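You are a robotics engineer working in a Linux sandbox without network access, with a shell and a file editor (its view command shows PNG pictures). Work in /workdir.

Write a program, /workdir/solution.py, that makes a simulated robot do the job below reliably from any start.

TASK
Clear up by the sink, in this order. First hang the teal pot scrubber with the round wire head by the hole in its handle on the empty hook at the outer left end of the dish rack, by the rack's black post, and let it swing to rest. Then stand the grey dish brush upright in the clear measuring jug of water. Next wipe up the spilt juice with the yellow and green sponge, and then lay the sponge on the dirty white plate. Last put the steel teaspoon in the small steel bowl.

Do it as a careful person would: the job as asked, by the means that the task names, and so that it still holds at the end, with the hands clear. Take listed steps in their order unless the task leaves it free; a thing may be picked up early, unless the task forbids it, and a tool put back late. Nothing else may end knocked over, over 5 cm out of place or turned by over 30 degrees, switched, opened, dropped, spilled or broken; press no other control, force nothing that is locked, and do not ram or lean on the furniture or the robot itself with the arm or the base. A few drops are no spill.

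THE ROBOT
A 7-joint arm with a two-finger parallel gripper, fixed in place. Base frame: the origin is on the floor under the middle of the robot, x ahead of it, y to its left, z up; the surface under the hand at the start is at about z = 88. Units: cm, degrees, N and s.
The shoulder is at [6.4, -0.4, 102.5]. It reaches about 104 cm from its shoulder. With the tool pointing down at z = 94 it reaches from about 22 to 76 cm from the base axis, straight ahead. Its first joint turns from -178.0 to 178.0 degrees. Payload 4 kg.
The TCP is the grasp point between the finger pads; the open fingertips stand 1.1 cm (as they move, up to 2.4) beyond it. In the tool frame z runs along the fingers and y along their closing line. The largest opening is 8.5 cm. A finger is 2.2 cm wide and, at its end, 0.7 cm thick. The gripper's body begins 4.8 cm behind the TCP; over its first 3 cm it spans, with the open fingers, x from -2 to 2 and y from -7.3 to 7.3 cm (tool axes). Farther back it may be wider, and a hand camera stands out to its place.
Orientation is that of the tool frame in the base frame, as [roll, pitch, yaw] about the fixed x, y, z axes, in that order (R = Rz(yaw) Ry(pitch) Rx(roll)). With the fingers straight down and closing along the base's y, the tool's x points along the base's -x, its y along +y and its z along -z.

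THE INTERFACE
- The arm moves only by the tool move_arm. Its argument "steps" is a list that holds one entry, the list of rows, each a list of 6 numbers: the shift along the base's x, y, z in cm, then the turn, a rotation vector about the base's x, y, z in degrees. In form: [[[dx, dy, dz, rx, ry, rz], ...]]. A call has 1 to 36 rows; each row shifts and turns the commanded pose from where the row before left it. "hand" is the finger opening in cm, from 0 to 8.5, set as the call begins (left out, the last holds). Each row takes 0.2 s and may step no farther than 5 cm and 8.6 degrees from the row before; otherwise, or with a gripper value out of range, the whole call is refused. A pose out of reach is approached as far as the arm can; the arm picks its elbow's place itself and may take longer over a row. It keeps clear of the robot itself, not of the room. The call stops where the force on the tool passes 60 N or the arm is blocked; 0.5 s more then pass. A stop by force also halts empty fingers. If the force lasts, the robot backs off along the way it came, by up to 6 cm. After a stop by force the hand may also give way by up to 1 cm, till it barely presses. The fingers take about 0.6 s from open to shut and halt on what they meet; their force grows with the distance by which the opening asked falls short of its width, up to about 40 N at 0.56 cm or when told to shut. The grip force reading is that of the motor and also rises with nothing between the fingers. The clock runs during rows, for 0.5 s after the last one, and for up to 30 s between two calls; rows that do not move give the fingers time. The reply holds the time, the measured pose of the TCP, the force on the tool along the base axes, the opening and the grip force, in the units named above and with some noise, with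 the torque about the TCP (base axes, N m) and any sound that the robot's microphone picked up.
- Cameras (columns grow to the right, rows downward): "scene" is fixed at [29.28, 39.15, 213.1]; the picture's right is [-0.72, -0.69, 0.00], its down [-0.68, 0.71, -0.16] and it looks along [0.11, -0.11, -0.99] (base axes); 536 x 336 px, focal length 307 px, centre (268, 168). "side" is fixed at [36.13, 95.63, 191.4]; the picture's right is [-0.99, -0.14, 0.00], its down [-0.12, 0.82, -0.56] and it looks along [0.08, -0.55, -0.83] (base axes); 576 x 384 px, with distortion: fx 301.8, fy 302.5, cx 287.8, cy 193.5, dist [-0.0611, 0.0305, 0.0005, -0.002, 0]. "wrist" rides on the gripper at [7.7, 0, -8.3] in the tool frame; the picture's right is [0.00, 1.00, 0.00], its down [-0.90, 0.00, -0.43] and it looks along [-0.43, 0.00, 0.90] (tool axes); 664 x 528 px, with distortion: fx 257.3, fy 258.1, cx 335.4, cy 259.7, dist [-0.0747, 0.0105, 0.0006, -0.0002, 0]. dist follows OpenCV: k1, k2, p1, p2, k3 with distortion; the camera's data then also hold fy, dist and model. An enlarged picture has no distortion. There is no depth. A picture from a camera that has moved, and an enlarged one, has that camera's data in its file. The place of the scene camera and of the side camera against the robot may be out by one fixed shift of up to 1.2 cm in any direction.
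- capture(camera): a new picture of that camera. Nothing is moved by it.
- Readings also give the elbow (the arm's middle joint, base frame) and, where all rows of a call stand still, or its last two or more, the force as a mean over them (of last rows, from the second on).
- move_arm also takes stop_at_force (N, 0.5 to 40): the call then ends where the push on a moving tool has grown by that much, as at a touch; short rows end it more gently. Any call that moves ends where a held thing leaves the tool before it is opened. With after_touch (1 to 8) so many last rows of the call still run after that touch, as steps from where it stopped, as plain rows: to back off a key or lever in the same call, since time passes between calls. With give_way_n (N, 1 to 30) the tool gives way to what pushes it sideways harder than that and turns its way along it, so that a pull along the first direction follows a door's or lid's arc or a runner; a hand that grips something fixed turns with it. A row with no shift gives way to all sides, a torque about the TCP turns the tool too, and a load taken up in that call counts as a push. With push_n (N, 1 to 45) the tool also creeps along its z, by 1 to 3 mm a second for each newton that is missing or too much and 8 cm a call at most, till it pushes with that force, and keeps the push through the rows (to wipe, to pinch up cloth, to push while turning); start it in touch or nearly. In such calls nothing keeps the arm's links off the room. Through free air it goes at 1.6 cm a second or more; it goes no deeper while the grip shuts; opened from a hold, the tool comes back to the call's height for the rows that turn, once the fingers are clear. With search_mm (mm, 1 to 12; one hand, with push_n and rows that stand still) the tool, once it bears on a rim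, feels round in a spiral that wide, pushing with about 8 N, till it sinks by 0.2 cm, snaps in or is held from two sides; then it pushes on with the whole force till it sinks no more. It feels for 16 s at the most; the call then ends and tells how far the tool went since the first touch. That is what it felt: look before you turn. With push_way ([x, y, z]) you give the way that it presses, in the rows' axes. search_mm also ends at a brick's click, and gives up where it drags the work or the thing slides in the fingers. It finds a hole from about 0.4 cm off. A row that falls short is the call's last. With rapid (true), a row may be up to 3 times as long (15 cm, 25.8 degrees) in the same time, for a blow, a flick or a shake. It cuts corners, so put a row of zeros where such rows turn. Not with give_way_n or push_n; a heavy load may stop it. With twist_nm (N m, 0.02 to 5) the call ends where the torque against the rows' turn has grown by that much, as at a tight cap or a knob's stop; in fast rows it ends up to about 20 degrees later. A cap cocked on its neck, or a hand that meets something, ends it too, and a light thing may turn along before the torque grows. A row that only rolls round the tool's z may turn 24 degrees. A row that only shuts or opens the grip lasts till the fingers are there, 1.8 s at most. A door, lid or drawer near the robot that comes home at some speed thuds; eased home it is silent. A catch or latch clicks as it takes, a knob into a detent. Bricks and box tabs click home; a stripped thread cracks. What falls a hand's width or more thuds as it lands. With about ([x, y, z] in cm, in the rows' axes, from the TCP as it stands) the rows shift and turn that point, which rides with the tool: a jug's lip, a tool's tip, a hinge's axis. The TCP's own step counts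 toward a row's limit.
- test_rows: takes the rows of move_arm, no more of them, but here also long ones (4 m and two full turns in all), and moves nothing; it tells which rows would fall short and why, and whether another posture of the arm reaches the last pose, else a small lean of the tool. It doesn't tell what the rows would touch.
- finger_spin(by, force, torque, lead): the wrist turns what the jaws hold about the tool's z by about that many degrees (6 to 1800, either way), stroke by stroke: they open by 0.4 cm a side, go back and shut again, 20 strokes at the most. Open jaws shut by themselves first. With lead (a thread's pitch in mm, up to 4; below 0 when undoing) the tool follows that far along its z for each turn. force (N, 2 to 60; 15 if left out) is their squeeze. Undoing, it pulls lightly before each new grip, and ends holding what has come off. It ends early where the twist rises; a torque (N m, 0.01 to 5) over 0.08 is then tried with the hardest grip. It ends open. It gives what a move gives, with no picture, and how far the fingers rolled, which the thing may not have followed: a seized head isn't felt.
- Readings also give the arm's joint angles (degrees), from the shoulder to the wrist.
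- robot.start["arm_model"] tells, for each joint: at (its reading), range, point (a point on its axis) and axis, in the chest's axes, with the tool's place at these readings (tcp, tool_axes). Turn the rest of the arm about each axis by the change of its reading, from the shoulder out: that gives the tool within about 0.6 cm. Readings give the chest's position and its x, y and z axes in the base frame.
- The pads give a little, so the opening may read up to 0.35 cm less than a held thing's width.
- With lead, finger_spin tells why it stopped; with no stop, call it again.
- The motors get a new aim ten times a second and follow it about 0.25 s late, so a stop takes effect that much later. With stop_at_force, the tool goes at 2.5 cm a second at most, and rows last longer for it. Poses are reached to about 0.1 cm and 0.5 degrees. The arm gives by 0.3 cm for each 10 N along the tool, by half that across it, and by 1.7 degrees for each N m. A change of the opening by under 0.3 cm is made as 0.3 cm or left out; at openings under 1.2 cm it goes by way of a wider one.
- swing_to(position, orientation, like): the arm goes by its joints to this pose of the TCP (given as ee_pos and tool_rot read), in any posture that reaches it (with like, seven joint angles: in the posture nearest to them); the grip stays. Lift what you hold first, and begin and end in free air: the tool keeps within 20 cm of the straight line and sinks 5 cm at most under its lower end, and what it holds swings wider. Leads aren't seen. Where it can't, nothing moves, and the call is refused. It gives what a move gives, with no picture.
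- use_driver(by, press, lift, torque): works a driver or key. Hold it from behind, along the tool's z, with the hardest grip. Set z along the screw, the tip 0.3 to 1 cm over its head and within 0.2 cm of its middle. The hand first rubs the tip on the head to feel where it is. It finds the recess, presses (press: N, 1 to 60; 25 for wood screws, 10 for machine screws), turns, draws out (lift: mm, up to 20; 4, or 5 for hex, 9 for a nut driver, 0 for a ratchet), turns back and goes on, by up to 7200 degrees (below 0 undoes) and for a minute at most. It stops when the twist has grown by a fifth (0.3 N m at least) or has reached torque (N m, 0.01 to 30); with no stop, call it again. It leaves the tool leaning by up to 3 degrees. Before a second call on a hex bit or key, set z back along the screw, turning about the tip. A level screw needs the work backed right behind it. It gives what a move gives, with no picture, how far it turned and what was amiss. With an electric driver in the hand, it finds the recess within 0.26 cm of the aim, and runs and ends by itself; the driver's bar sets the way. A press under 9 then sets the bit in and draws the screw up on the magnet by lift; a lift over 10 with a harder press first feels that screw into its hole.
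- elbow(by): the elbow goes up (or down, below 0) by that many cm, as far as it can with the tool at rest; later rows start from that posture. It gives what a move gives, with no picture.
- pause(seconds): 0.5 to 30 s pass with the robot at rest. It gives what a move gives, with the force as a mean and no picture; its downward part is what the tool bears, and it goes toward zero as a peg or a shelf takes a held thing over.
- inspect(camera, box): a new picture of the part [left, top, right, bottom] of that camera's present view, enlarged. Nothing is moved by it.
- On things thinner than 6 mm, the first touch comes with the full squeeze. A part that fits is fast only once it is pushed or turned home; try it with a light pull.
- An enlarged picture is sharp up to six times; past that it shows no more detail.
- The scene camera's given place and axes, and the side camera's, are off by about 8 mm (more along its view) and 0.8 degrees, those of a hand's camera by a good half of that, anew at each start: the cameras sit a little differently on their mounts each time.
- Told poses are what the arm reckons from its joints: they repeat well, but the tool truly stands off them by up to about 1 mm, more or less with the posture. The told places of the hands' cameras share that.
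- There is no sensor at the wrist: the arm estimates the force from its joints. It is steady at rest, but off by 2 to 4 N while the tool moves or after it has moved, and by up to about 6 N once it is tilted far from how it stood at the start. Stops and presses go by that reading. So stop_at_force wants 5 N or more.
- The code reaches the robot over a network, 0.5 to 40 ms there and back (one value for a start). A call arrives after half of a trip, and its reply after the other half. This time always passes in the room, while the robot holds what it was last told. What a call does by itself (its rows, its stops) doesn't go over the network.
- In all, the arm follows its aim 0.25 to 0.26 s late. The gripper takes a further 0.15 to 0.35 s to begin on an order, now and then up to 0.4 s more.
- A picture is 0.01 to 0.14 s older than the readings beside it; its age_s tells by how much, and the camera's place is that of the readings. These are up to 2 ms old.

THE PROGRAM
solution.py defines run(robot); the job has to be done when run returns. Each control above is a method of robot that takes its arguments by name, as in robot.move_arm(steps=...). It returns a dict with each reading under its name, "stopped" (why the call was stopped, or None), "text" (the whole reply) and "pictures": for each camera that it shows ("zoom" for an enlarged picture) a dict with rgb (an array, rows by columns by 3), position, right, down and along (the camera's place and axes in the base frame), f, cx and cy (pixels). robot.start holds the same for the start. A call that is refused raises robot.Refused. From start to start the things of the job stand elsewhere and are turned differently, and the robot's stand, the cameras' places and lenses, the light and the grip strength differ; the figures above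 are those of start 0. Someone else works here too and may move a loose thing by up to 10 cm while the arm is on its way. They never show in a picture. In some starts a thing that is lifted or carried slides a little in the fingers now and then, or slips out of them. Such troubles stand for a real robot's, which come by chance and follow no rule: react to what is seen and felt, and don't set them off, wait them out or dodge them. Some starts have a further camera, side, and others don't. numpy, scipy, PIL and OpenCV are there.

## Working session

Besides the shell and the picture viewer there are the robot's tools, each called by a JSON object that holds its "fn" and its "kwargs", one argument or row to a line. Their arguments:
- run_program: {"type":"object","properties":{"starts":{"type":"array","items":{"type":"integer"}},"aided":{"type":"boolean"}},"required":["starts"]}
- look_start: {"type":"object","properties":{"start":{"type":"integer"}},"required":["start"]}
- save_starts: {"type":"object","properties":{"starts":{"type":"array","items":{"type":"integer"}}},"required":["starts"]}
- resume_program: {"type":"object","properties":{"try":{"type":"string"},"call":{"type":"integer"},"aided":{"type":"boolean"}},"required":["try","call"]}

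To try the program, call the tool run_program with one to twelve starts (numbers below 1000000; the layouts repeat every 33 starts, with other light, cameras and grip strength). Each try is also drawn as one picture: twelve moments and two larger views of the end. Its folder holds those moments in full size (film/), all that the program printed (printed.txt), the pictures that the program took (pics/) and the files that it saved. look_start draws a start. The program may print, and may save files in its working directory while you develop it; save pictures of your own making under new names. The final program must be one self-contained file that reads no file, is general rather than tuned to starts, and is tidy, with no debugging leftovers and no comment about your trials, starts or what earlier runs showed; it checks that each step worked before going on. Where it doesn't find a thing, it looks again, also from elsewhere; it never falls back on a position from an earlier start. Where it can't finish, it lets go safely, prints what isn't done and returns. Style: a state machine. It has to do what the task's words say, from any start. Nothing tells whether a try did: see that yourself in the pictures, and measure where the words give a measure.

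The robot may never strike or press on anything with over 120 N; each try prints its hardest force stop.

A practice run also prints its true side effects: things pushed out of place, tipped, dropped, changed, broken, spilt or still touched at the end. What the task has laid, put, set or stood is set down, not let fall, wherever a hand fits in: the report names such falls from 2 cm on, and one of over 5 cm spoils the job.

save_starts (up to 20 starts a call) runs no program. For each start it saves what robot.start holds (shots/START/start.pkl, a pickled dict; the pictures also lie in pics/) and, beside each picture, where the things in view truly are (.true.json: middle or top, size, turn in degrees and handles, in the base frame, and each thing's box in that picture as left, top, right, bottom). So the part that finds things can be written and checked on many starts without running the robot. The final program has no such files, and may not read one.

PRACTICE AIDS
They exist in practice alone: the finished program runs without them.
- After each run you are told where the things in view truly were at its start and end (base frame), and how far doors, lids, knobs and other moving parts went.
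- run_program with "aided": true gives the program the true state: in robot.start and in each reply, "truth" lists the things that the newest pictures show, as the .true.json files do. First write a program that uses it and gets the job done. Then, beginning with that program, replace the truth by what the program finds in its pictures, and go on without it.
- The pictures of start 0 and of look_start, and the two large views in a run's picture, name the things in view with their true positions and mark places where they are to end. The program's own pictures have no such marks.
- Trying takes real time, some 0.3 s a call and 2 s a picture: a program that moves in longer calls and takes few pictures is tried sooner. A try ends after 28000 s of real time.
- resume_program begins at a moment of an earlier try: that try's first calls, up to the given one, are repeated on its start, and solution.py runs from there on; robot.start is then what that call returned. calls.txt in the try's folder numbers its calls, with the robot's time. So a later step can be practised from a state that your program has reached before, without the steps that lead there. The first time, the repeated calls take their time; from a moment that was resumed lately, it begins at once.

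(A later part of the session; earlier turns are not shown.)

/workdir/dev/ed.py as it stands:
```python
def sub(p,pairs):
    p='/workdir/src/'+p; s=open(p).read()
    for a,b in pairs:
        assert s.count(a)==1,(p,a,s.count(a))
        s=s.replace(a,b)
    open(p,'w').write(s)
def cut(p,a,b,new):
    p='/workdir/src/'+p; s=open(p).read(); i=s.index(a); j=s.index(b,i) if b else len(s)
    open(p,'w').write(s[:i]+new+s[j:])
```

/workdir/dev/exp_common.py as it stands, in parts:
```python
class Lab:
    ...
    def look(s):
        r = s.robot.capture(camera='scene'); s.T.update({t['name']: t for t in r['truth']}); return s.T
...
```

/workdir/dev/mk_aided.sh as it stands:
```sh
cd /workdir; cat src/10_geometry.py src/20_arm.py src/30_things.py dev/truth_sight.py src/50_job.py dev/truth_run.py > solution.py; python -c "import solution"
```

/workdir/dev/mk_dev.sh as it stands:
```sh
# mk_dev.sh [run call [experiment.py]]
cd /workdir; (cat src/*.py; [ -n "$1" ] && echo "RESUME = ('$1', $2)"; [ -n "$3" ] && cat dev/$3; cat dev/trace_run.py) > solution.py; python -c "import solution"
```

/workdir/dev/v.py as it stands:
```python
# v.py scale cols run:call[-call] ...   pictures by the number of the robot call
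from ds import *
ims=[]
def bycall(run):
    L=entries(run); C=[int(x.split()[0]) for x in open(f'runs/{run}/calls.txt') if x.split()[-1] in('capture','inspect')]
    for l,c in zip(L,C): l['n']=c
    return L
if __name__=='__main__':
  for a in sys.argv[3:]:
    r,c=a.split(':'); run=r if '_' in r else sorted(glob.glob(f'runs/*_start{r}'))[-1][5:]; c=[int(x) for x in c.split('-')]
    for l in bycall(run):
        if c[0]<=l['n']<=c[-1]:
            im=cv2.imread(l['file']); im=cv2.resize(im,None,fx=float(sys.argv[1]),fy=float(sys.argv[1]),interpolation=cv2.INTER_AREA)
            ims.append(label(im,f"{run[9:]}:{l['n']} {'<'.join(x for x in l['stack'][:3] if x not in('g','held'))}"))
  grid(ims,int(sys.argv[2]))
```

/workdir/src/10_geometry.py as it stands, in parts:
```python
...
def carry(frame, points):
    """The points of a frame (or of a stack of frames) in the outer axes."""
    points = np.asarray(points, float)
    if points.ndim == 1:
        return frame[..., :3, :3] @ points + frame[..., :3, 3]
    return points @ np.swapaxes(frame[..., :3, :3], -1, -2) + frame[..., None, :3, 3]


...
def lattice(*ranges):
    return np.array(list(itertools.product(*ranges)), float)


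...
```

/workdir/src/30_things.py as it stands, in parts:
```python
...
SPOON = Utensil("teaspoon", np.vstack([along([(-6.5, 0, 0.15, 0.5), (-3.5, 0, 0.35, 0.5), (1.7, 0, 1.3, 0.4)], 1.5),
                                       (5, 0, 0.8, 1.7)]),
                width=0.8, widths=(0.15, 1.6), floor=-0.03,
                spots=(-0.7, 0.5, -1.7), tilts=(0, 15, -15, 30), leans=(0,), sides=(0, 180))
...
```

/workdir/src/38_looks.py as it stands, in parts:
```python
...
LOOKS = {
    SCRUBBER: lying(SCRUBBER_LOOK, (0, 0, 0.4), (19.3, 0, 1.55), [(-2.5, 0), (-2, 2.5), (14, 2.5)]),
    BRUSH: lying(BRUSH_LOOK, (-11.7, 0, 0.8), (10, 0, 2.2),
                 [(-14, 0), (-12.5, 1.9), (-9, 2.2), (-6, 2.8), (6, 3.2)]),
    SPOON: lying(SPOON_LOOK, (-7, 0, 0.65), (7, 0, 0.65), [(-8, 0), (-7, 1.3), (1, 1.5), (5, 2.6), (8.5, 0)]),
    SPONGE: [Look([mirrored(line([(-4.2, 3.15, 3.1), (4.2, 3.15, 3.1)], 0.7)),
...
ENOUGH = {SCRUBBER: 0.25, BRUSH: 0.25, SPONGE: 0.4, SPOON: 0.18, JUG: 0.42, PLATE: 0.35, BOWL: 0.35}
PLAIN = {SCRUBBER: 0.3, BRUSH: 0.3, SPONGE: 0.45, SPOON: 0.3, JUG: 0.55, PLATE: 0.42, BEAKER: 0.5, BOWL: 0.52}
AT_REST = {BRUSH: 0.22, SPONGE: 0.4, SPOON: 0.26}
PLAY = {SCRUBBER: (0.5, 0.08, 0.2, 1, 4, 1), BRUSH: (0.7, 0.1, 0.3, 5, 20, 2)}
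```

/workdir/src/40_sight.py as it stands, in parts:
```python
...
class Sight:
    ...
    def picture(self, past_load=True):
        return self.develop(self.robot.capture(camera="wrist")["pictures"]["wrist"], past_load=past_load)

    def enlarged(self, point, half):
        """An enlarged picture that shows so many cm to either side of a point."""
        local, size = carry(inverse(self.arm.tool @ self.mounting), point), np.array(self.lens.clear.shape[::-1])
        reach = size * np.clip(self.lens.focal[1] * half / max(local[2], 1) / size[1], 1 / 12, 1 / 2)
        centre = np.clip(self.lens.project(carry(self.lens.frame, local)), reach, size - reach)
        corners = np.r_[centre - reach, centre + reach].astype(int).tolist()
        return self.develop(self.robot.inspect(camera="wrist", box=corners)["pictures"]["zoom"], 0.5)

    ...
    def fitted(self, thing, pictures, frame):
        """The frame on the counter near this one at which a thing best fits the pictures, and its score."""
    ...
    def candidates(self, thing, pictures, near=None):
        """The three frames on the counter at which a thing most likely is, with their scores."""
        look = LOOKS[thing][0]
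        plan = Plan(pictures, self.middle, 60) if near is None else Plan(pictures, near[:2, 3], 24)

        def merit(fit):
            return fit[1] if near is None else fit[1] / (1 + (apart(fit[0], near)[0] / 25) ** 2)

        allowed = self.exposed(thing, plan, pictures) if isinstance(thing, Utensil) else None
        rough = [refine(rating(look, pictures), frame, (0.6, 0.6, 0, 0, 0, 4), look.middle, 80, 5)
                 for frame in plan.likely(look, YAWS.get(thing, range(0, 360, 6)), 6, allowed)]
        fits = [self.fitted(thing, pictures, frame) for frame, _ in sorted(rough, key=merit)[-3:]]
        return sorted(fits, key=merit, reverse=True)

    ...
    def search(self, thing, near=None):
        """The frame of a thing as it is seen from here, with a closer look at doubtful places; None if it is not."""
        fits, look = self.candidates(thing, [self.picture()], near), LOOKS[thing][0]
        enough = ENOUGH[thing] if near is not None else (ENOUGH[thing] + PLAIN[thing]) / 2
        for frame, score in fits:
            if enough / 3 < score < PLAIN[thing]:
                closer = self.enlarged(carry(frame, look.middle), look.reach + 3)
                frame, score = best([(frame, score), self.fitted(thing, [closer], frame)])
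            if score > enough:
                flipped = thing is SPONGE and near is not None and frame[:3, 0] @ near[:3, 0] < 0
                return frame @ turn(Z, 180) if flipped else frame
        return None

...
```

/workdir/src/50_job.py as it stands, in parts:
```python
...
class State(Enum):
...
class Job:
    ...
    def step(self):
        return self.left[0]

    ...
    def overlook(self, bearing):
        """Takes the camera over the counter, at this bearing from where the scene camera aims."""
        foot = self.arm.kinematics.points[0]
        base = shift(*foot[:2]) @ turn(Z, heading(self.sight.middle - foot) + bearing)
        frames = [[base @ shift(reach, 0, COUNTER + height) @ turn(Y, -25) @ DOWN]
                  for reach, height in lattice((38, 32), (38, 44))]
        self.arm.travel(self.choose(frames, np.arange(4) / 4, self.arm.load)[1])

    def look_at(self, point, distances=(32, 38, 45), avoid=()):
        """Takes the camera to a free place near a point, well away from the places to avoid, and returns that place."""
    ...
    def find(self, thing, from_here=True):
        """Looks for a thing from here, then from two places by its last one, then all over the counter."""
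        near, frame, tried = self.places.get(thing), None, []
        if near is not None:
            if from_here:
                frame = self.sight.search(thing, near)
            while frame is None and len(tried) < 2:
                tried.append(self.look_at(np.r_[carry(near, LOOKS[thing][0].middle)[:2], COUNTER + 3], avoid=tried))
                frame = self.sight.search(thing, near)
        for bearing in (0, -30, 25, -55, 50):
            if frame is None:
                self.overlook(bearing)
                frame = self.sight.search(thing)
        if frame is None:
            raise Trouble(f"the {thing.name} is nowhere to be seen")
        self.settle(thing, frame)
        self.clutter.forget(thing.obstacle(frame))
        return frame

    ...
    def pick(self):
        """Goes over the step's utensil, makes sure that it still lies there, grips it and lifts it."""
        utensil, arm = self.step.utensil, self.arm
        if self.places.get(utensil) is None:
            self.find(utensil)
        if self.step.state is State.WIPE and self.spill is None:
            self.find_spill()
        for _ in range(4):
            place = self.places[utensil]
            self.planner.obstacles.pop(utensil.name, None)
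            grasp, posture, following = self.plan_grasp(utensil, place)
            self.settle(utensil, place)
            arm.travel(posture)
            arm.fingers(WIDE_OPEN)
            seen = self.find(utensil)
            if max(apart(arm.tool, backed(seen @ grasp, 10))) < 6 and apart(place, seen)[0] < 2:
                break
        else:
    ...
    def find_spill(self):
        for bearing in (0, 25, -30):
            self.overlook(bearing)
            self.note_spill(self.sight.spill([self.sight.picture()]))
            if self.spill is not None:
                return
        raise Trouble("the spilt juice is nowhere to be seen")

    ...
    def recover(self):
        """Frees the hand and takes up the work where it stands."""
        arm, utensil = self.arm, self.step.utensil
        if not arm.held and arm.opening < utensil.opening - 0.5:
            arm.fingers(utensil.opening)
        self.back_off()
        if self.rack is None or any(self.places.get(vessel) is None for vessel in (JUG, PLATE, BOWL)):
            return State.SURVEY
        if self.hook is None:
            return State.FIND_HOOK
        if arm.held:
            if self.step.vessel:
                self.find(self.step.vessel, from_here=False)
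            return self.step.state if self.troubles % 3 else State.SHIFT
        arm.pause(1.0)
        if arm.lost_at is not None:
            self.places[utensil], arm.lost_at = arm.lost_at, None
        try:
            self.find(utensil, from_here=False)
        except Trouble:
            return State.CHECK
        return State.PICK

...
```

View /workdir/view/a.png

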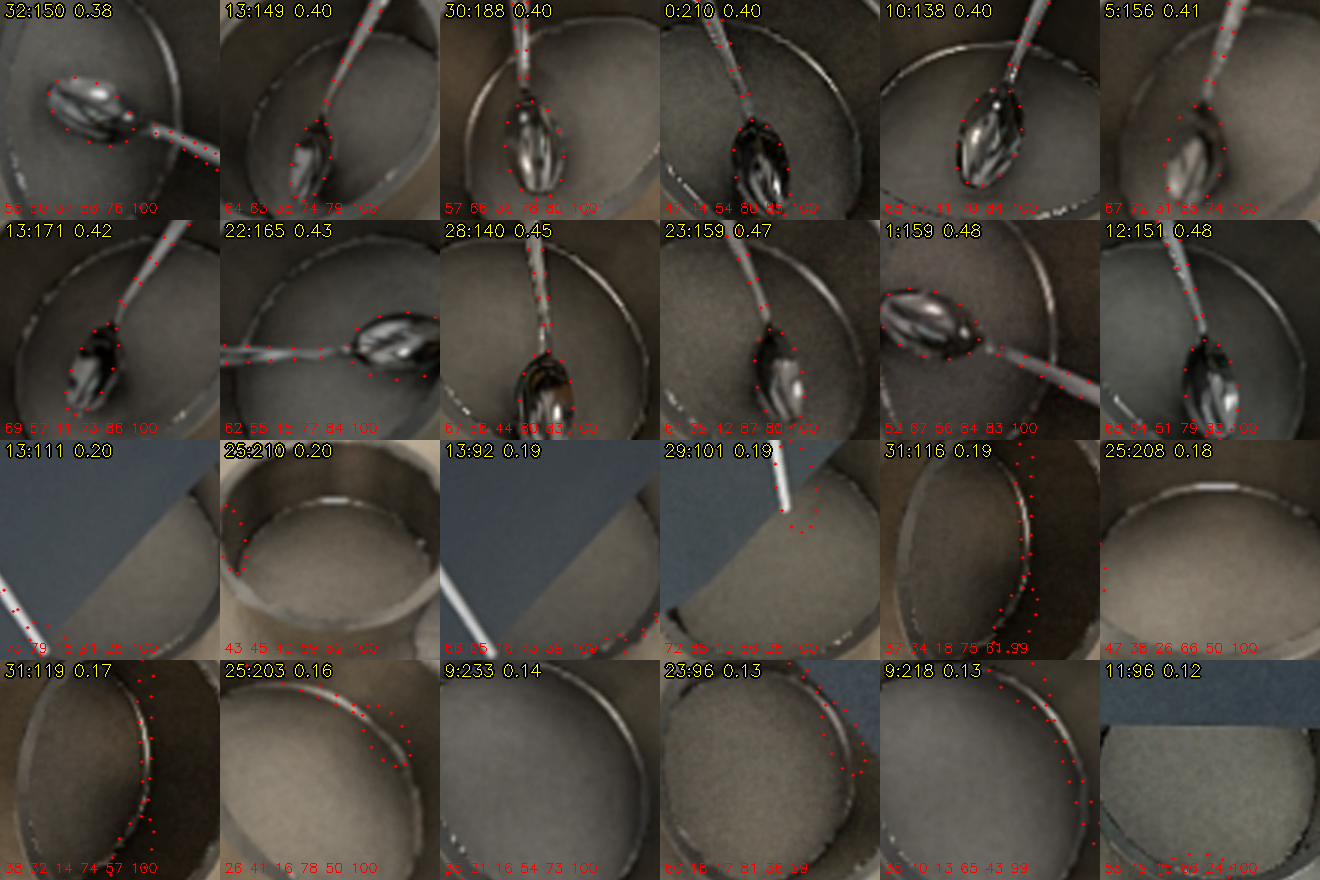

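```bash
cd /workdir/dev; export OMP_NUM_THREADS=1 OPENBLAS_NUM_THREADS=1; python - <<'EOF'
from ed import *
sub('38_looks.py',[("SPONGE: 0.4, SPOON: 0.26}","SPONGE: 0.4, SPOON: 0.28}"),("SPONGE: 0.45, SPOON: 0.3,","SPONGE: 0.45, SPOON: 0.31,")])
cut('40_sight.py','''        fits, look = self.candidates(thing, [self.picture()], near), LOOKS[thing][0]''','''                flipped =''','''        look = LOOKS[thing][0]
        for frame, score in self.candidates(thing, [self.picture()], near):
            if ENOUGH[thing] / 3 < score < PLAIN[thing]:
                frame, score = self.fitted(thing, [self.enlarged(carry(frame, look.middle), look.reach + 3)], frame)
            if score > ENOUGH[thing]:
''')
sub('50_job.py',[("""        for bearing in (0, -30, 25, -55, 50):
            if frame is None:
                self.overlook(bearing)
                frame = self.sight.search(thing)
""","""        for bearing in (0, -30, 25, -55, 50):
            if frame is None:
                self.overlook(bearing)
                frame = self.sight.search(thing)
        for spot in carry(self.rack, lattice((-36, -14), (45, 24, 3), (0,))):
            if frame is None:
                self.look_at(spot)
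                frame = self.sight.search(thing)
""")])
EOF
cat > r30.sh <<'EOF'
export OMP_NUM_THREADS=1 OPENBLAS_NUM_THREADS=1; python t30.py $1 028 025 023 > /tmp/a.txt 2>&1 & python t30.py $1 018 017 029 > /tmp/b.txt 2>&1; wait; cat /tmp/a.txt /tmp/b.txt; python -c "
import cv2,numpy as np
cv2.imwrite('/workdir/view/$1.png',np.vstack([cv2.imread('/workdir/view/%s.png'%n) for n in('028','018')]))"
EOF
time sh r30.sh spoon
```

```text
0 0.41/0.19 0.38/0.22 0.00/0.11 0.00/0.19 | 1 0.37/0.19 0.37/0.13 0.00/0.19 0.00/0.22 | 3 0.40/0.19 0.39/0.19 0.00/0.16 0.00/0.19 | 10 0.43/0.18 0.42/0.00 0.00/0.14 0.00/0.16 | 12 0.35/0.17 0.35/0.00 0.00/0.21 0.00/0.17 | 13 0.44/0.20 0.44/0.17 0.00/0.16 0.00/0.17 | 14 0.44/0.18 0.43/0.11 0.29/0.17 0.00/0.25 | 3 0.40/0.22 0.39/0.13 0.00/0.20 0.00/0.18 | 5 0.39/0.25 0.31/0.09 0.32/0.15 0.00/0.22 | 13 0.45/0.20 0.45/0.16 0.00/0.16 0.00/0.15 | 22 0.43/0.22 0.36/0.08 0.33/0.13 0.00/0.14 | 23 0.46/0.19 0.37/0.12 0.36/0.15 0.00/0.16 | 25 0.30/0.22 0.25/0.17 0.26/0.14 0.00/0.20 | 27 0.43/0.17 0.42/0.11 0.31/0.22 0.00/0.19 | 28 0.34/0.16 0.32/0.00 0.26/0.13 0.00/0.13 | 30 0.32/0.17 0.32/0.10 0.00/0.15 0.00/0.12 | 32 0.41/0.24 0.36/0.11 0.31/0.17 0.00/0.14 | 5 0.41/0.25 0.34/0.13 0.31/0.15 0.00/0.21 | 0 0.41/0.14 0.38/0.10 0.27/0.13 0.00/0.21 | 4 0.29/0.29 0.27/0.22 0.23/0.27 0.22/0.11 | 6 0.34/0.14 0.34/0.14 0.00/0.10 0.00/0.11 | 11 0.36/0.23 0.36/0.07 0.00/0.15 0.00/0.12 | 15 0.53/0.22 0.47/0.13 0.39/0.19 0.00/0.19 | 18 0.27/0.20 0.22/0.09 0.21/0.20 0.00/0.09 | 19 0.35/0.17 0.34/0.00 0.00/0.17 0.00/0.19 | 2 0.38/0.22 0.37/0.10 0.14/0.15 0.00/0.14 | 20 0.38/0.19 0.38/0.13 0.00/0.14 0.00/0.12 | 24 0.52/0.26 0.41/0.00 0.44/0.20 0.00/0.26 | 26 0.41/0.16 0.40/0.00 0.40/0.23 0.00/0.12 | 29 0.26/0.25 0.24/0.00 0.17/0.18 0.00/0.21 | 31 0.38/0.18 0.37/0.16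 0.31/0.16 0.00/0.15 | 7 0.37/0.19 0.37/0.10 0.00/0.16 0.00/0.18 | 9 0.54/0.28 0.43/0.09 0.42/0.14 0.00/0.12 | 12 0.34/0.18 0.34/0.00 0.00/0.21 0.00/0.17 | 18 0.29/0.20 0.23/0.15 0.24/0.09 0.00/0.10 | 25 0.28/0.27 0.23/0.16 0.24/0.24 0.00/0.21 | 29 0.26/0.31 0.24/0.15 0.18/0.18 0.18/0.21 | 30 0.31/0.27 0.31/0.10 0.00/0.14 0.00/0.12 | 45 0.39/0.17 0.38/0.00 0.00/0.23 0.00/0.21 | 51 0.40/0.23 0.31/0.07 0.33/0.20 0.00/0.12 | 58 0.36/0.28 0.28/0.15 0.25/0.23 0.25/0.00 | 62 0.30/0.30 0.27/0.11 0.19/0.00 0.20/0.23 | 63 0.30/0.19 0.30/0.15 0.00/0.15 0.00/0.14 | 91 0.29/0.32 0.26/0.00 0.20/0.24 0.29/0.00 | 95 0.21/0.29 0.21/0.15 0.00/0.22 0.00/0.13 | 
real	2m30.722s
user	4m9.506s
sys	0m1.176s
```

View /workdir/view/spoon.png

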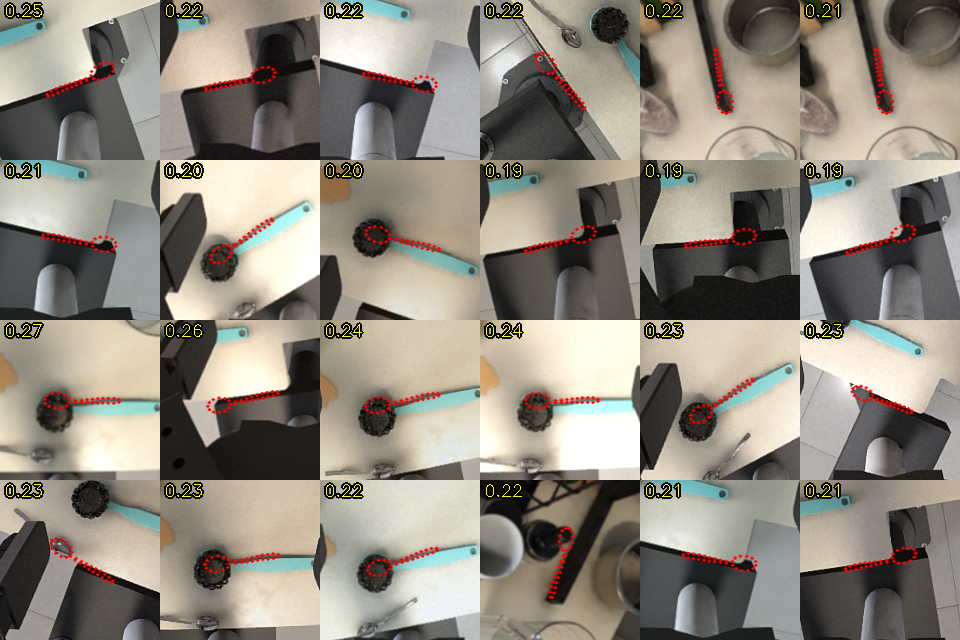

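```bash
cd /workdir/dev; sed -i 's/SPOON: 0.31,/SPOON: 0.33,/' ../src/38_looks.py; sh r30.sh brush; echo; sh r30.sh scrubber; echo; sh r30.sh sponge
```

```text
0 0.44/0.00 0.36/0.00 0.36/0.00 0.22/0.15 | 1 0.49/0.00 0.45/0.00 0.36/0.00 0.00/0.15 | 3 0.52/0.00 0.44/0.00 0.41/0.00 0.22/0.00 | 10 0.54/0.00 0.40/0.24 0.48/0.00 0.37/0.00 | 12 0.50/0.00 0.44/0.00 0.37/0.00 0.22/0.14 | 13 0.40/0.00 0.33/0.00 0.34/0.00 0.23/0.00 | 14 0.39/0.00 0.36/0.00 0.32/0.00 0.00/0.14 | 3 0.51/0.00 0.42/0.00 0.42/0.00 0.22/0.00 | 5 0.52/0.00 0.49/0.31 0.32/0.00 0.00/0.16 | 13 0.42/0.13 0.33/0.00 0.36/0.20 0.24/0.00 | 22 0.45/0.00 0.41/0.00 0.32/0.00 0.00/0.13 | 23 0.43/0.00 0.38/0.00 0.28/0.00 0.00/0.10 | 25 0.57/0.00 0.42/0.00 0.43/0.00 0.27/0.13 | 27 0.49/0.00 0.41/0.00 0.37/0.00 0.22/0.00 | 28 0.41/0.00 0.38/0.00 0.45/0.26 0.24/0.19 | 30 0.40/0.00 0.33/0.00 0.28/0.00 0.00/0.14 | 32 0.49/0.00 0.48/0.00 0.44/0.00 0.22/0.00 | 5 0.52/0.33 0.49/0.32 0.32/0.00 0.00/0.15 | 0 0.42/0.00 0.34/0.00 0.35/0.00 0.22/0.13 | 4 0.65/0.00 0.53/0.00 0.42/0.00 0.46/0.00 | 6 0.53/0.00 0.46/0.00 0.43/0.00 0.00/0.12 | 11 0.39/0.29 0.36/0.27 0.30/0.00 0.00/0.11 | 15 0.42/0.00 0.34/0.00 0.36/0.00 0.00/0.11 | 18 0.35/0.00 0.29/0.00 0.26/0.00 0.00/0.12 | 19 0.58/0.00 0.46/0.00 0.45/0.00 0.43/0.00 | 2 0.40/0.00 0.36/0.00 0.26/0.22 0.00/0.13 | 20 0.44/0.00 0.39/0.00 0.35/0.00 0.22/0.12 | 24 0.49/0.00 0.41/0.00 0.41/0.00 0.40/0.00 | 26 0.50/0.00 0.41/0.00 0.40/0.00 0.41/0.00 | 29 0.58/0.00 0.50/0.00 0.45/0.00 0.46/0.00 | 31 0.46/0.00 0.45/0.00 0.43/0.00 0.22/0.00 | 7 0.55/0.00 0.47/0.00 0.48/0.00 0.25/0.00 | 9 0.40/0.26 0.34/0.25 0.30/0.00 0.00/0.12 | 12 0.50/0.00 0.45/0.00 0.36/0.00 0.23/0.14 | 18 0.35/0.24 0.30/0.00 0.26/0.00 0.00/0.11 | 25 0.57/0.00 0.42/0.00 0.44/0.00 0.32/0.12 | 29 0.60/0.00 0.49/0.00 0.43/0.00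 0.47/0.00 | 30 0.41/0.00 0.34/0.00 0.28/0.00 0.00/0.14 | 45 0.40/0.00 0.34/0.00 0.32/0.00 0.20/0.14 | 51 0.49/0.00 0.45/0.28 0.36/0.00 0.00/0.10 | 58 0.48/0.00 0.36/0.00 0.37/0.00 0.00/0.00 | 62 0.68/0.00 0.49/0.00 0.49/0.00 0.51/0.00 | 63 0.40/0.00 0.32/0.00 0.34/0.00 0.00/0.13 | 91 0.47/0.00 0.40/0.00 0.36/0.20 0.00/0.23 | 95 0.59/0.00 0.43/0.00 0.46/0.00 0.48/0.33 | 
0 0.58/0.00 0.23/0.07 0.55/0.13 0.36/0.11 | 1 0.57/0.15 0.40/0.10 0.51/0.00 0.22/0.11 | 3 0.67/0.19 0.39/0.08 0.58/0.08 0.00/0.16 | 10 0.59/0.00 0.37/0.09 0.00/0.09 0.36/0.12 | 12 0.61/0.00 0.00/0.08 0.54/0.10 0.35/0.12 | 13 0.69/0.00 0.00/0.06 0.61/0.10 0.27/0.00 | 14 0.66/0.00 0.00/0.08 0.57/0.00 0.54/0.00 | 3 0.67/0.18 0.38/0.08 0.57/0.00 0.00/0.16 | 5 0.71/0.19 0.00/0.09 0.58/0.12 0.39/0.11 | 13 0.69/0.00 0.00/0.06 0.60/0.00 0.28/0.00 | 22 0.74/0.20 0.26/0.09 0.62/0.14 0.00/0.07 | 23 0.67/0.20 0.56/0.16 0.51/0.00 0.00/0.06 | 25 0.53/0.00 0.00/0.08 0.33/0.09 0.49/0.11 | 27 0.67/0.00 0.42/0.07 0.58/0.00 0.40/0.14 | 28 0.71/0.00 0.00/0.07 0.65/0.00 0.56/0.00 | 30 0.63/0.17 0.00/0.08 0.56/0.00 0.38/0.17 | 32 0.72/0.00 0.00/0.09 0.58/0.13 0.37/0.09 | 5 0.68/0.00 0.00/0.09 0.56/0.11 0.39/0.11 | 0 0.56/0.00 0.23/0.07 0.00/0.09 0.36/0.11 | 4 0.49/0.00 0.00/0.12 0.33/0.12 0.45/0.10 | 6 0.65/0.00 0.00/0.09 0.58/0.13 0.00/0.06 | 11 0.62/0.24 0.00/0.21 0.54/0.00 0.24/0.09 | 15 0.69/0.00 0.33/0.08 0.57/0.00 0.48/0.00 | 18 0.65/0.16 0.54/0.13 0.50/0.13 0.33/0.11 | 19 0.58/0.18 0.33/0.10 0.54/0.12 0.31/0.11 | 2 0.65/0.16 0.00/0.08 0.55/0.00 0.00/0.07 | 20 0.71/0.22 0.58/0.19 0.57/0.00 0.30/0.00 | 24 0.59/0.16 0.37/0.10 0.27/0.13 0.27/0.12 | 26 0.61/0.00 0.32/0.15 0.57/0.00 0.46/0.14 | 29 0.54/0.00 0.00/0.10 0.39/0.00 0.47/0.00 | 31 0.66/0.00 0.00/0.15 0.58/0.15 0.48/0.12 | 7 0.68/0.00 0.00/0.08 0.57/0.16 0.48/0.00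 | 9 0.79/0.00 0.60/0.17 0.60/0.00 0.45/0.00 | 12 0.65/0.00 0.00/0.08 0.56/0.10 0.32/0.12 | 18 0.68/0.19 0.51/0.08 0.54/0.12 0.34/0.10 | 25 0.53/0.00 0.00/0.08 0.34/0.10 0.49/0.00 | 29 0.53/0.00 0.00/0.09 0.40/0.00 0.46/0.00 | 30 0.64/0.00 0.00/0.08 0.56/0.00 0.38/0.00 | 45 0.57/0.00 0.00/0.06 0.47/0.00 0.50/0.00 | 51 0.73/0.00 0.56/0.16 0.58/0.14 0.35/0.12 | 58 0.41/0.00 0.00/0.07 0.31/0.10 0.36/0.00 | 62 0.55/0.00 0.00/0.10 0.40/0.00 0.49/0.10 | 63 0.58/0.00 0.00/0.08 0.54/0.14 0.46/0.00 | 91 0.55/0.00 0.24/0.08 0.41/0.00 0.46/0.00 | 95 0.55/0.00 0.26/0.10 0.39/0.00 0.49/0.00 | 
0 1.03/0.00 0.76/0.00 0.74/0.00 0.77/0.00 | 1 1.02/0.00 0.87/0.00 0.83/0.00 0.77/0.00 | 3 1.04/0.00 0.83/0.00 0.71/0.00 0.68/0.00 | 10 1.12/0.00 0.76/0.00 0.76/0.00 0.87/0.00 | 12 1.15/0.00 0.85/0.12 0.85/0.00 0.83/0.00 | 13 1.06/0.00 0.81/0.00 0.87/0.00 0.69/0.00 | 14 0.91/0.00 0.00/0.16 0.77/0.00 0.77/0.00 | 3 1.04/0.00 0.82/0.00 0.72/0.00 0.67/0.00 | 5 1.11/0.00 0.93/0.15 0.87/0.00 0.76/0.00 | 13 1.08/0.00 0.81/0.00 0.87/0.12 0.69/0.00 | 22 1.16/0.00 0.87/0.12 0.83/0.00 0.77/0.00 | 23 1.13/0.00 0.88/0.13 0.79/0.00 0.72/0.00 | 25 1.17/0.00 0.87/0.13 0.90/0.00 0.78/0.00 | 27 0.85/0.00 0.57/0.00 0.73/0.00 0.48/0.00 | 28 0.94/0.00 0.81/0.00 0.75/0.00 0.78/0.00 | 30 1.00/0.00 0.84/0.13 0.77/0.00 0.73/0.00 | 32 0.94/0.00 0.76/0.00 0.80/0.00 0.00/0.10 | 5 1.11/0.00 0.93/0.15 0.87/0.00 0.76/0.00 | 0 1.05/0.00 0.76/0.00 0.74/0.00 0.77/0.00 | 4 1.16/0.00 0.96/0.00 0.94/0.00 0.85/0.00 | 6 0.96/0.00 0.79/0.00 0.00/0.00 0.28/0.00 | 11 0.94/0.00 0.72/0.00 0.76/0.00 0.71/0.00 | 15 1.15/0.00 0.93/0.12 0.86/0.00 0.80/0.00 | 18 1.15/0.00 0.91/0.00 0.85/0.00 0.72/0.00 | 19 1.13/0.00 0.88/0.00 0.79/0.00 0.82/0.00 | 2 1.03/0.00 0.76/0.00 0.77/0.00 0.71/0.00 | 20 1.06/0.00 0.86/0.00 0.79/0.00 0.74/0.00 | 24 1.07/0.00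 0.87/0.00 0.78/0.00 0.87/0.00 | 26 0.85/0.00 0.76/0.00 0.68/0.00 0.51/0.00 | 29 1.08/0.00 0.84/0.00 0.87/0.00 0.79/0.00 | 31 0.87/0.00 0.00/0.00 0.72/0.00 0.00/0.11 | 7 0.98/0.00 0.78/0.00 0.71/0.00 0.61/0.00 | 9 1.07/0.00 0.76/0.00 0.78/0.00 0.78/0.00 | 12 1.14/0.00 0.85/0.12 0.85/0.00 0.82/0.00 | 18 1.16/0.00 0.90/0.00 0.86/0.00 0.72/0.00 | 25 1.17/0.00 0.00/0.12 0.90/0.00 0.78/0.00 | 29 1.11/0.00 0.85/0.00 0.88/0.00 0.79/0.00 | 30 1.09/0.00 0.84/0.14 0.79/0.13 0.74/0.00 | 45 1.10/0.00 0.76/0.00 0.83/0.00 0.78/0.00 | 51 1.06/0.00 0.88/0.12 0.80/0.00 0.79/0.00 | 58 1.07/0.00 0.78/0.12 0.78/0.00 0.73/0.00 | 62 1.04/0.00 0.85/0.00 0.83/0.00 0.82/0.00 | 63 0.90/0.00 0.82/0.00 0.82/0.00 0.72/0.00 | 91 1.01/0.00 0.00/0.09 0.84/0.00 0.61/0.00 | 95 1.01/0.00 0.87/0.00 0.83/0.00 0.00/0.00 | 
```

View /workdir/view/brush.png

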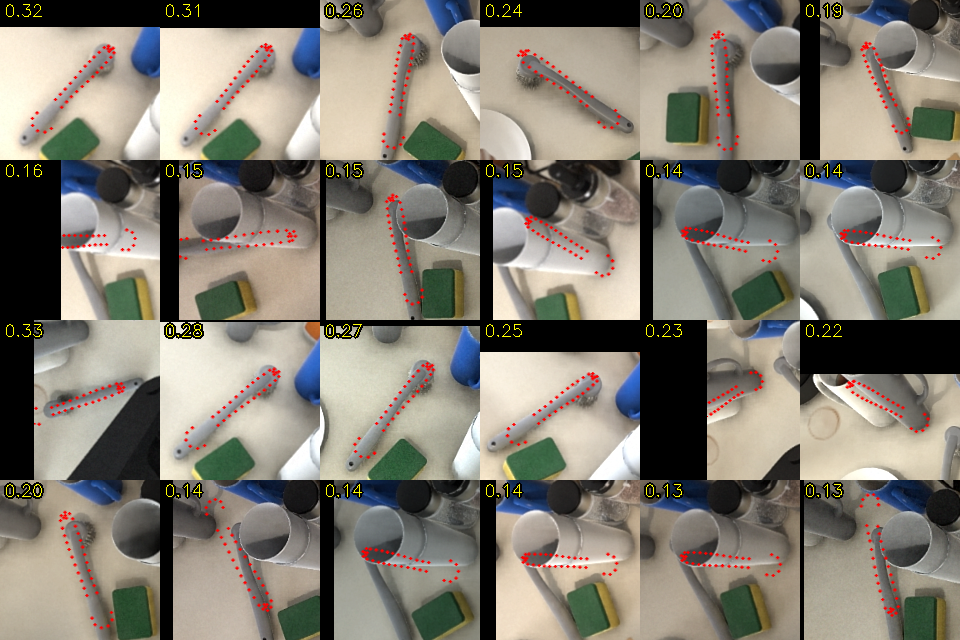

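```bash
cd /workdir/dev; python - <<'EOF'
from ed import *
sub('50_job.py',[("""        if self.places.get(utensil) is None:
            self.find(utensil)
        if self.step.state is State.WIPE and self.spill is None:
            self.find_spill()
""","""        if self.step.state is State.WIPE and self.spill is None:
            self.find_spill()
        if self.places.get(utensil) is None:
            self.find(utensil)
"""),("""        except Trouble:
            return State.CHECK
        return State.PICK""","""        except Trouble:
            return State.PICK if self.step.state is State.WIPE else State.CHECK
        return State.PICK""")])
EOF
sh mk_dev.sh
```

```text
(no output)
```

{"fn": "run_program", "kwargs": {
  "starts": [25,95,58,29,63,45],
  "aided": true
}}

```text
start 25: the program ran to its end; ended at 284 s after 167 calls; force stops 0; side effects: none; picture: runs/030_start25/film.png
truly, at the start (base frame, cm): pot scrubber middle [31.5, -7.1, 89.4], turned 0.0 degrees; can opener hook top [81.0, -17.0, 116.7], turned -90.0 degrees; dish brush middle [57.5, 22.2, 90.0], turned 1.0 degrees; sponge middle [50.0, 14.5, 89.6]; lunch plate middle [28.6, 32.7, 89.0], turned -103.0 degrees; teaspoon middle [21.2, 7.4, 88.7], turned -95.0 degrees; steel bowl middle [76.5, -30.0, 90.7], turned -90.0 degrees; plastic beaker middle [59.5, 4.6, 97.7], turned -90.0 degrees; plastic beaker middle [59.5, 4.6, 94.3], turned -90.0 degrees; sugar jar lid middle [66.7, 2.7, 98.1], turned -90.0 degrees; salt spoon middle [67.1, -4.3, 97.6], turned -115.0 degrees; salt jar lid middle [67.1, -4.3, 98.3], turned -90.0 degrees
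truly, at the end (base frame, cm): pot scrubber middle [80.6, -17.0, 105.3], turned 84.0 degrees; can opener hook top [81.0, -17.0, 116.7], turned -90.0 degrees; dish brush middle [51.0, -23.3, 99.1], turned -22.0 degrees; sponge middle [28.6, 33.1, 90.2]; lunch plate middle [28.6, 32.7, 89.0], turned -103.0 degrees; teaspoon middle [76.3, -33.7, 91.9], turned 91.0 degrees; steel bowl middle [76.4, -30.5, 90.7], turned -92.0 degrees; measuring jug middle [53.4, -25.9, 95.2], turned -105.0 degrees; rice bowl middle [74.6, -26.9, 128.1], turned -66.0 degrees; patterned bowl middle [74.6, -30.9, 127.3], turned 94.0 degrees; marbled dish middle [75.3, -36.8, 128.6], turned 96.0 degrees; salt spoon middle [67.1, -4.3, 97.6], turned -115.0 degrees; salt jar lid middle [67.1, -4.3, 98.3], turned -90.0 degrees; plastic beaker middle [59.5, 4.6, 97.7], turned -90.0 degrees
truly, parts that move: cutlery drawer slides from 0 (shut) to 420 (open) mm: 0 at the start, 0 to 0 on the way, 0 at the end; utensil drawer slides from 0 (shut) to 420 (open) mm: 0 at the start, 0 to 0 on the way, 0 at the end; spray bottle trigger turns from 0 (shut) to 20 (open) degrees: -0 at the start, -0 to -0 on the way, -0 at the end; tea drawer slides from 0 (shut) to 420 (open) mm: 0 at the start, 0 to 0 on the way, 0 at the end; tap spout turns from 0 (shut) to 35 (open) degrees: 0 at the start, 0 to 0 on the way, 0 at the end; tap lever turns from 0 (shut) to 48 (open) degrees: 0 at the start, 0 to 0 on the way, 0 at the end
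SURVEY@0 teaspoon? FIND_HOOK@10 PICK@20 g(1.0 0.15 6.2)
pick: the pot scrubber is no longer where it was
RECOVER@29 PICK@33 HANG@44 CHECK@59 PICK@65 STAND@78 CHECK@95 rest0.41 PICK@98 WIPE@108 CHECK@115 LAY@118 CHECK@127 rest0.94 PICK@131 PUT@145 g(0.5 0.23 0.4) CHECK@157 rest0.37 PARK@164 tilt 122 clock 284 cpu 34

start 95: the program ran to its end; ended at 298 s after 179 calls; force stops 0; side effects: none; picture: runs/030_start95/film.png
truly, at the start (base frame, cm): pot scrubber middle [31.5, -7.1, 89.4], turned 0.0 degrees; can opener hook top [81.0, -17.0, 116.7], turned -90.0 degrees; dish brush middle [57.5, 40.5, 90.0], turned 66.0 degrees; sponge middle [50.0, 14.5, 89.6]; lunch plate middle [30.5, 33.7, 89.0], turned 98.0 degrees; teaspoon middle [21.9, 1.1, 88.7], turned 110.0 degrees; steel bowl middle [76.5, -30.0, 90.7], turned -90.0 degrees; plastic beaker middle [59.5, 4.6, 97.7], turned -90.0 degrees
truly, at the end (base frame, cm): pot scrubber middle [80.7, -17.0, 105.3], turned 88.0 degrees; can opener hook top [81.0, -17.0, 116.7], turned -90.0 degrees; dish brush middle [54.6, -17.9, 99.1], turned -10.0 degrees; sponge middle [30.5, 34.3, 90.2]; lunch plate middle [30.5, 33.7, 89.0], turned 98.0 degrees; teaspoon middle [75.2, -33.4, 91.8], turned 106.0 degrees; steel bowl middle [76.3, -30.5, 90.7], turned -92.0 degrees; rice bowl middle [74.6, -26.9, 128.1], turned -66.0 degrees; patterned bowl middle [74.6, -30.9, 127.3], turned 94.0 degrees; marbled dish middle [75.3, -36.8, 128.6], turned 96.0 degrees; measuring jug middle [57.2, -19.8, 95.2], turned -104.0 degrees
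truly, parts that move: tap spout turns from 0 (shut) to 35 (open) degrees: 0 at the start, 0 to 0 on the way, 0 at the end; cutlery drawer slides from 0 (shut) to 420 (open) mm: 0 at the start, 0 to 0 on the way, 0 at the end; utensil drawer slides from 0 (shut) to 420 (open) mm: 0 at the start, 0 to 0 on the way, 0 at the end; spray bottle trigger turns from 0 (shut) to 20 (open) degrees: -0 at the start, -0 to -0 on the way, -0 at the end; tea drawer slides from 0 (shut) to 420 (open) mm: 0 at the start, 0 to 0 on the way, 0 at the end; kettle switch turns from 0 (shut) to 14 (open) degrees: 0 at the start, 0 to 0 on the way, 0 at the end; tap lever turns from 0 (shut) to 48 (open) degrees: 0 at the start, 0 to 0 on the way, 0 at the end
SURVEY@0 brush!1.1,1 teaspoon? FIND_HOOK@10 PICK@20 HANG@32 CHECK@46 PICK@52 slid(1.1,4) STAND@68 slid(0.3,13) slid(1.0,4) CHECK@89 rest0.49 PICK@95 WIPE@105 CHECK@112 LAY@115 CHECK@124 rest0.87 PICK@128 STOPPED(stopped in row 5: the held thing left the tool; the commande)
pick: the teaspoon slipped out of the fingers
RECOVER@142 PICK@148 PUT@159 g(0.6 0.27 0.3) CHECK@170 rest0.38 PARK@175 tilt 122 clock 298 cpu 36

start 58: the program ran to its end; ended at 304 s after 185 calls; force stops 0; side effects: none; picture: runs/030_start58/film.png
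truly, at the start (base frame, cm): pot scrubber middle [31.5, -7.1, 89.4], turned 0.0 degrees; can opener hook top [81.0, -17.0, 116.7], turned -90.0 degrees; dish brush middle [57.5, 22.2, 90.0], turned 1.0 degrees; sponge middle [50.0, 14.5, 89.6]; lunch plate middle [28.6, 32.7, 89.0], turned -103.0 degrees; teaspoon middle [21.2, 7.4, 88.7], turned -95.0 degrees; steel bowl middle [76.5, -30.0, 90.7], turned -90.0 degrees; measuring jug middle [53.4, -25.9, 95.2], turned -105.0 degrees; patterned bowl middle [74.6, -30.9, 127.3], turned 94.0 degrees; rice bowl middle [74.6, -26.9, 128.1], turned -66.0 degrees; marbled dish middle [75.3, -36.8, 128.6], turned 96.0 degrees
truly, at the end (base frame, cm): pot scrubber middle [80.7, -17.0, 105.3], turned 88.0 degrees; can opener hook top [81.0, -17.0, 116.7], turned -90.0 degrees; dish brush middle [51.0, -23.4, 99.1], turned -23.0 degrees; sponge middle [28.8, 32.8, 90.2]; lunch plate middle [28.6, 32.7, 89.0], turned -103.0 degrees; teaspoon middle [77.0, -27.5, 91.3], turned -94.0 degrees; steel bowl middle [76.4, -29.7, 90.7], turned -89.0 degrees; measuring jug middle [53.4, -25.9, 95.2], turned -105.0 degrees; rice bowl middle [74.6, -26.9, 128.1], turned -66.0 degrees; patterned bowl middle [74.6, -30.9, 127.3], turned 94.0 degrees; marbled dish middle [75.3, -36.8, 128.6], turned 96.0 degrees; salt spoon middle [67.1, -4.3, 97.6], turned -115.0 degrees; salt jar lid middle [67.1, -4.3, 98.3], turned -90.0 degrees; plastic beaker middle [59.5, 4.6, 97.7], turned -90.0 degrees
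truly, parts that move: tap spout turns from 0 (shut) to 35 (open) degrees: 0 at the start, 0 to 0 on the way, 0 at the end; cutlery drawer slides from 0 (shut) to 420 (open) mm: 0 at the start, 0 to 0 on the way, 0 at the end; utensil drawer slides from 0 (shut) to 420 (open) mm: 0 at the start, 0 to 0 on the way, 0 at the end; spray bottle trigger turns from 0 (shut) to 20 (open) degrees: -0 at the start, -0 to -0 on the way, -0 at the end; tea drawer slides from 0 (shut) to 420 (open) mm: 0 at the start, 0 to 0 on the way, 0 at the end
SURVEY@0 FIND_HOOK@10 PICK@19 HANG@33 CHECK@48 PICK@54 STOPPED(stopped in row 5: the held thing left the tool; the commande)
pick: the dish brush slipped out of the fingers
RECOVER@67 PICK@72 slid(1.0,1) STAND@87 CHECK@105 rest0.48 PICK@108 WIPE@118 CHECK@125 LAY@128 CHECK@137 rest0.90 PICK@142 g(0.9 0.10 3.3)
pick: the teaspoon is no longer where it was
RECOVER@150 PICK@156 g(0.9 0.26 0.6) PUT@167 CHECK@179 rest0.54 PARK@182 tilt 122 clock 304 cpu 35

start 29: the program ran to its end; ended at 264 s after 159 calls; force stops 0; side effects: none; picture: runs/030_start29/film.png
truly, at the start (base frame, cm): pot scrubber middle [31.5, -7.1, 89.4], turned 0.0 degrees; dish brush middle [57.5, 40.5, 90.0], turned 66.0 degrees; sponge middle [50.0, 14.5, 89.6]; lunch plate middle [30.5, 33.7, 89.0], turned 98.0 degrees; teaspoon middle [21.9, 1.1, 88.7], turned 110.0 degrees; steel bowl middle [76.5, -30.0, 90.7], turned -90.0 degrees; measuring jug middle [57.2, -19.8, 95.2], turned -105.0 degrees; plastic beaker middle [59.5, 4.6, 97.7], turned -90.0 degrees; salt spoon middle [67.1, -4.3, 97.6], turned -115.0 degrees; rice bowl middle [74.6, -26.9, 128.1], turned -66.0 degrees; salt jar lid middle [67.1, -4.3, 98.3],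 turned -90.0 degrees; patterned bowl middle [74.6, -30.9, 127.3], turned 94.0 degrees; plastic beaker middle [59.5, 4.6, 94.3], turned -90.0 degrees; sugar jar lid middle [66.7, 2.7, 98.1], turned -90.0 degrees
truly, at the end (base frame, cm): pot scrubber middle [80.7, -17.1, 105.3], turned 91.0 degrees; dish brush middle [54.9, -17.0, 99.1], turned -30.0 degrees; sponge middle [30.9, 33.7, 90.2]; lunch plate middle [30.5, 33.7, 89.0], turned 98.0 degrees; teaspoon middle [76.8, -34.4, 92.0], turned 98.0 degrees; steel bowl middle [76.5, -30.9, 90.7], turned -95.0 degrees; measuring jug middle [57.2, -19.8, 95.2], turned -105.0 degrees; rice bowl middle [74.6, -26.9, 128.1], turned -66.0 degrees; patterned bowl middle [74.6, -30.9, 127.3], turned 94.0 degrees; marbled dish middle [75.3, -36.8, 128.6], turned 96.0 degrees; salt spoon middle [67.1, -4.3, 97.6], turned -115.0 degrees; salt jar lid middle [67.1, -4.3, 98.3], turned -90.0 degrees; plastic beaker middle [59.5, 4.6, 97.7], turned -90.0 degrees; sugar jar lid middle [66.7, 2.7, 98.1], turned -90.0 degrees; plastic beaker middle [59.5, 4.6, 94.3], turned -90.0 degrees
truly, parts that move: tap spout turns from 0 (shut) to 35 (open) degrees: 0 at the start, 0 to 0 on the way, 0 at the end; cutlery drawer slides from 0 (shut) to 420 (open) mm: 0 at the start, 0 to 0 on the way, 0 at the end; utensil drawer slides from 0 (shut) to 420 (open) mm: 0 at the start, 0 to 0 on the way, 0 at the end; tea drawer slides from 0 (shut) to 420 (open) mm: 0 at the start, 0 to 0 on the way, 0 at the end; tap lever turns from 0 (shut) to 48 (open) degrees: 0 at the start, 0 to 0 on the way, 0 at the end
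SURVEY@0 teaspoon? FIND_HOOK@10 PICK@20 HANG@32 CHECK@47 PICK@53 slid(1.3,5) STAND@69 CHECK@88 rest0.44 PICK@94 WIPE@106 CHECK@113 LAY@116 CHECK@125 rest0.88 PICK@128 PUT@143 g(0.5 0.21 0.5) CHECK@154 rest0.42 PARK@157 tilt 122 clock 264 cpu 29

start 63: the program ran to its end; ended at 310 s after 184 calls; force stops 0; side effects: none; picture: runs/030_start63/film.png
truly, at the start (base frame, cm): pot scrubber middle [36.5, 7.9, 89.4], turned 0.0 degrees; can opener hook top [86.0, -2.0, 116.7], turned -90.0 degrees; dish brush middle [62.5, 37.2, 90.0], turned 1.0 degrees; sponge middle [55.0, 29.5, 89.6]; lunch plate middle [46.0, 53.0, 89.0], turned -82.0 degrees; teaspoon middle [25.4, 31.9, 88.7], turned -90.0 degrees; steel bowl middle [81.6, -15.0, 90.7], turned -90.0 degrees; measuring jug middle [57.3, -9.3, 95.2], turned 175.0 degrees
truly, at the end (base frame, cm): pot scrubber middle [85.5, -2.0, 105.4], turned 88.0 degrees; can opener hook top [86.0, -2.0, 116.7], turned -90.0 degrees; dish brush middle [55.9, -8.4, 99.1], turned -23.0 degrees; sponge middle [46.4, 52.9, 90.2]; lunch plate middle [46.0, 53.0, 89.0], turned -82.0 degrees; teaspoon middle [82.9, -18.9, 92.2], turned 107.0 degrees; steel bowl middle [81.5, -15.0, 90.7], turned -90.0 degrees; measuring jug middle [57.3, -9.3, 95.2], turned 175.0 degrees; patterned bowl middle [79.6, -15.9, 127.3], turned 94.0 degrees; rice bowl middle [79.6, -11.8, 128.1], turned -66.0 degrees; marbled dish middle [80.3, -21.8, 128.6], turned 96.0 degrees
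truly, parts that move: cutlery drawer slides from 0 (shut) to 420 (open) mm: 0 at the start, 0 to 0 on the way, 0 at the end; utensil drawer slides from 0 (shut) to 420 (open) mm: 0 at the start, 0 to 0 on the way, 0 at the end; tea drawer slides from 0 (shut) to 420 (open) mm: 0 at the start, 0 to 0 on the way, 0 at the end; kettle switch turns from 0 (shut) to 14 (open) degrees: 0 at the start, 0 to 0 on the way, 0 at the end; tap spout turns from 0 (shut) to 35 (open) degrees: 0 at the start, 0 to 0 on the way, 0 at the end; tap lever turns from 0 (shut) to 48 (open) degrees: 0 at the start, 0 to 0 on the way, 0 at the end; kettle lid turns from 0 (shut) to 82 (open) degrees: -0 at the start, -0 to -0 on the way, -0 at the end; spray bottle trigger turns from 0 (shut) to 20 (open) degrees: -0 at the start, -0 to -0 on the way, -0 at the end
SURVEY@0 teaspoon? FIND_HOOK@10 PICK@19 HANG@32 STOPPED(the held thing left the tool; the commanded pose is now the )
hang: the pot scrubber slipped out of the fingers
RECOVER@33 PICK@37 HANG@48 CHECK@64 PICK@70 slid(1.4,2) STAND@84 CHECK@101 rest0.50 PICK@104 WIPE@114 CHECK@121 LAY@124 CHECK@134 rest0.90 PICK@136 teaspoon? teaspoon? PUT@160 CHECK@175 rest0.36 PARK@177 tilt 122 clock 310 cpu 34

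start 45: the program ran to its end; ended at 318 s after 184 calls; force stops 0; side effects: none; picture: runs/030_start45/film.png
truly, at the start (base frame, cm): pot scrubber middle [36.5, 12.9, 89.4], turned 0.0 degrees; can opener hook top [86.0, 3.0, 116.7], turned -90.0 degrees; dish brush middle [62.5, 42.2, 90.0], turned 1.0 degrees; sponge middle [53.2, 31.5, 89.6]; lunch plate middle [36.1, 58.9, 89.0], turned -12.0 degrees; teaspoon middle [27.1, 28.1, 88.7], turned -107.0 degrees; steel bowl middle [81.5, -10.0, 90.7], turned -90.0 degrees; measuring jug middle [57.2, 0.7, 95.2], turned -71.0 degrees; rice bowl middle [79.6, -6.9, 128.1], turned -66.0 degrees; salt spoon middle [72.1, 15.7, 97.6], turned -115.0 degrees; plastic beaker middle [64.5, 24.6, 97.7], turned -90.0 degrees; patterned bowl middle [79.6, -10.9, 127.3], turned 94.0 degrees; salt jar lid middle [72.1, 15.7, 98.3], turned -90.0 degrees
truly, at the end (base frame, cm): pot scrubber middle [85.7, 3.1, 105.3], turned 87.0 degrees; can opener hook top [86.0, 3.0, 116.7], turned -90.0 degrees; dish brush middle [58.9, 3.3, 99.8], turned -146.0 degrees; sponge middle [35.9, 58.4, 90.2]; lunch plate middle [36.1, 58.9, 89.0], turned -12.0 degrees; teaspoon middle [80.9, -12.8, 91.9], turned 86.0 degrees; steel bowl middle [81.5, -10.0, 90.7], turned -90.0 degrees; measuring jug middle [57.2, 0.7, 95.2], turned -71.0 degrees; rice bowl middle [79.6, -6.9, 128.1], turned -66.0 degrees; patterned bowl middle [79.6, -10.9, 127.3], turned 94.0 degrees; marbled dish middle [80.3, -16.8, 128.6], turned 96.0 degrees; salt spoon middle [72.1, 15.7, 97.6], turned -115.0 degrees
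truly, parts that move: cutlery drawer slides from 0 (shut) to 420 (open) mm: 0 at the start, 0 to 0 on the way, 0 at the end; utensil drawer slides from 0 (shut) to 420 (open) mm: 0 at the start, 0 to 0 on the way, 0 at the end; tea drawer slides from 0 (shut) to 420 (open) mm: 0 at the start, 0 to 0 on the way, 0 at the end; kettle switch turns from 0 (shut) to 14 (open) degrees: 0 at the start, 0 to 0 on the way, 0 at the end; spray bottle trigger turns from 0 (shut) to 20 (open) degrees: -0 at the start, -0 to -0 on the way, -0 at the end; tap spout turns from 0 (shut) to 35 (open) degrees: 0 at the start, 0 to 0 on the way, 0 at the end; tap lever turns from 0 (shut) to 48 (open) degrees: 0 at the start, 0 to 0 on the way, 0 at the end; left plate cupboard door turns from 0 (shut) to 90 (open) degrees: 0 at the start, 0 to 0 on the way, 0 at the end
SURVEY@0 FIND_HOOK@10 PICK@19 STOPPED(stopped in row 5: the held thing left the tool; the commande)
pick: the pot scrubber slipped out of the fingers
RECOVER@31 PICK@35 STOPPED(stopped in row 5: the held thing left the tool; the commande)
pick: the pot scrubber slipped out of the fingers
RECOVER@44 PICK@48 HANG@58 CHECK@72 PICK@78 STAND@90 dish0.40 CHECK@107 rest0.51 PICK@110 WIPE@120 CHECK@127 LAY@130 CHECK@139 rest0.88 PICK@141 PUT@153 g(0.0 0.00 0.5) CHECK@169 rest0.43 PARK@174 tilt 59 clock 318 cpu 35
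```

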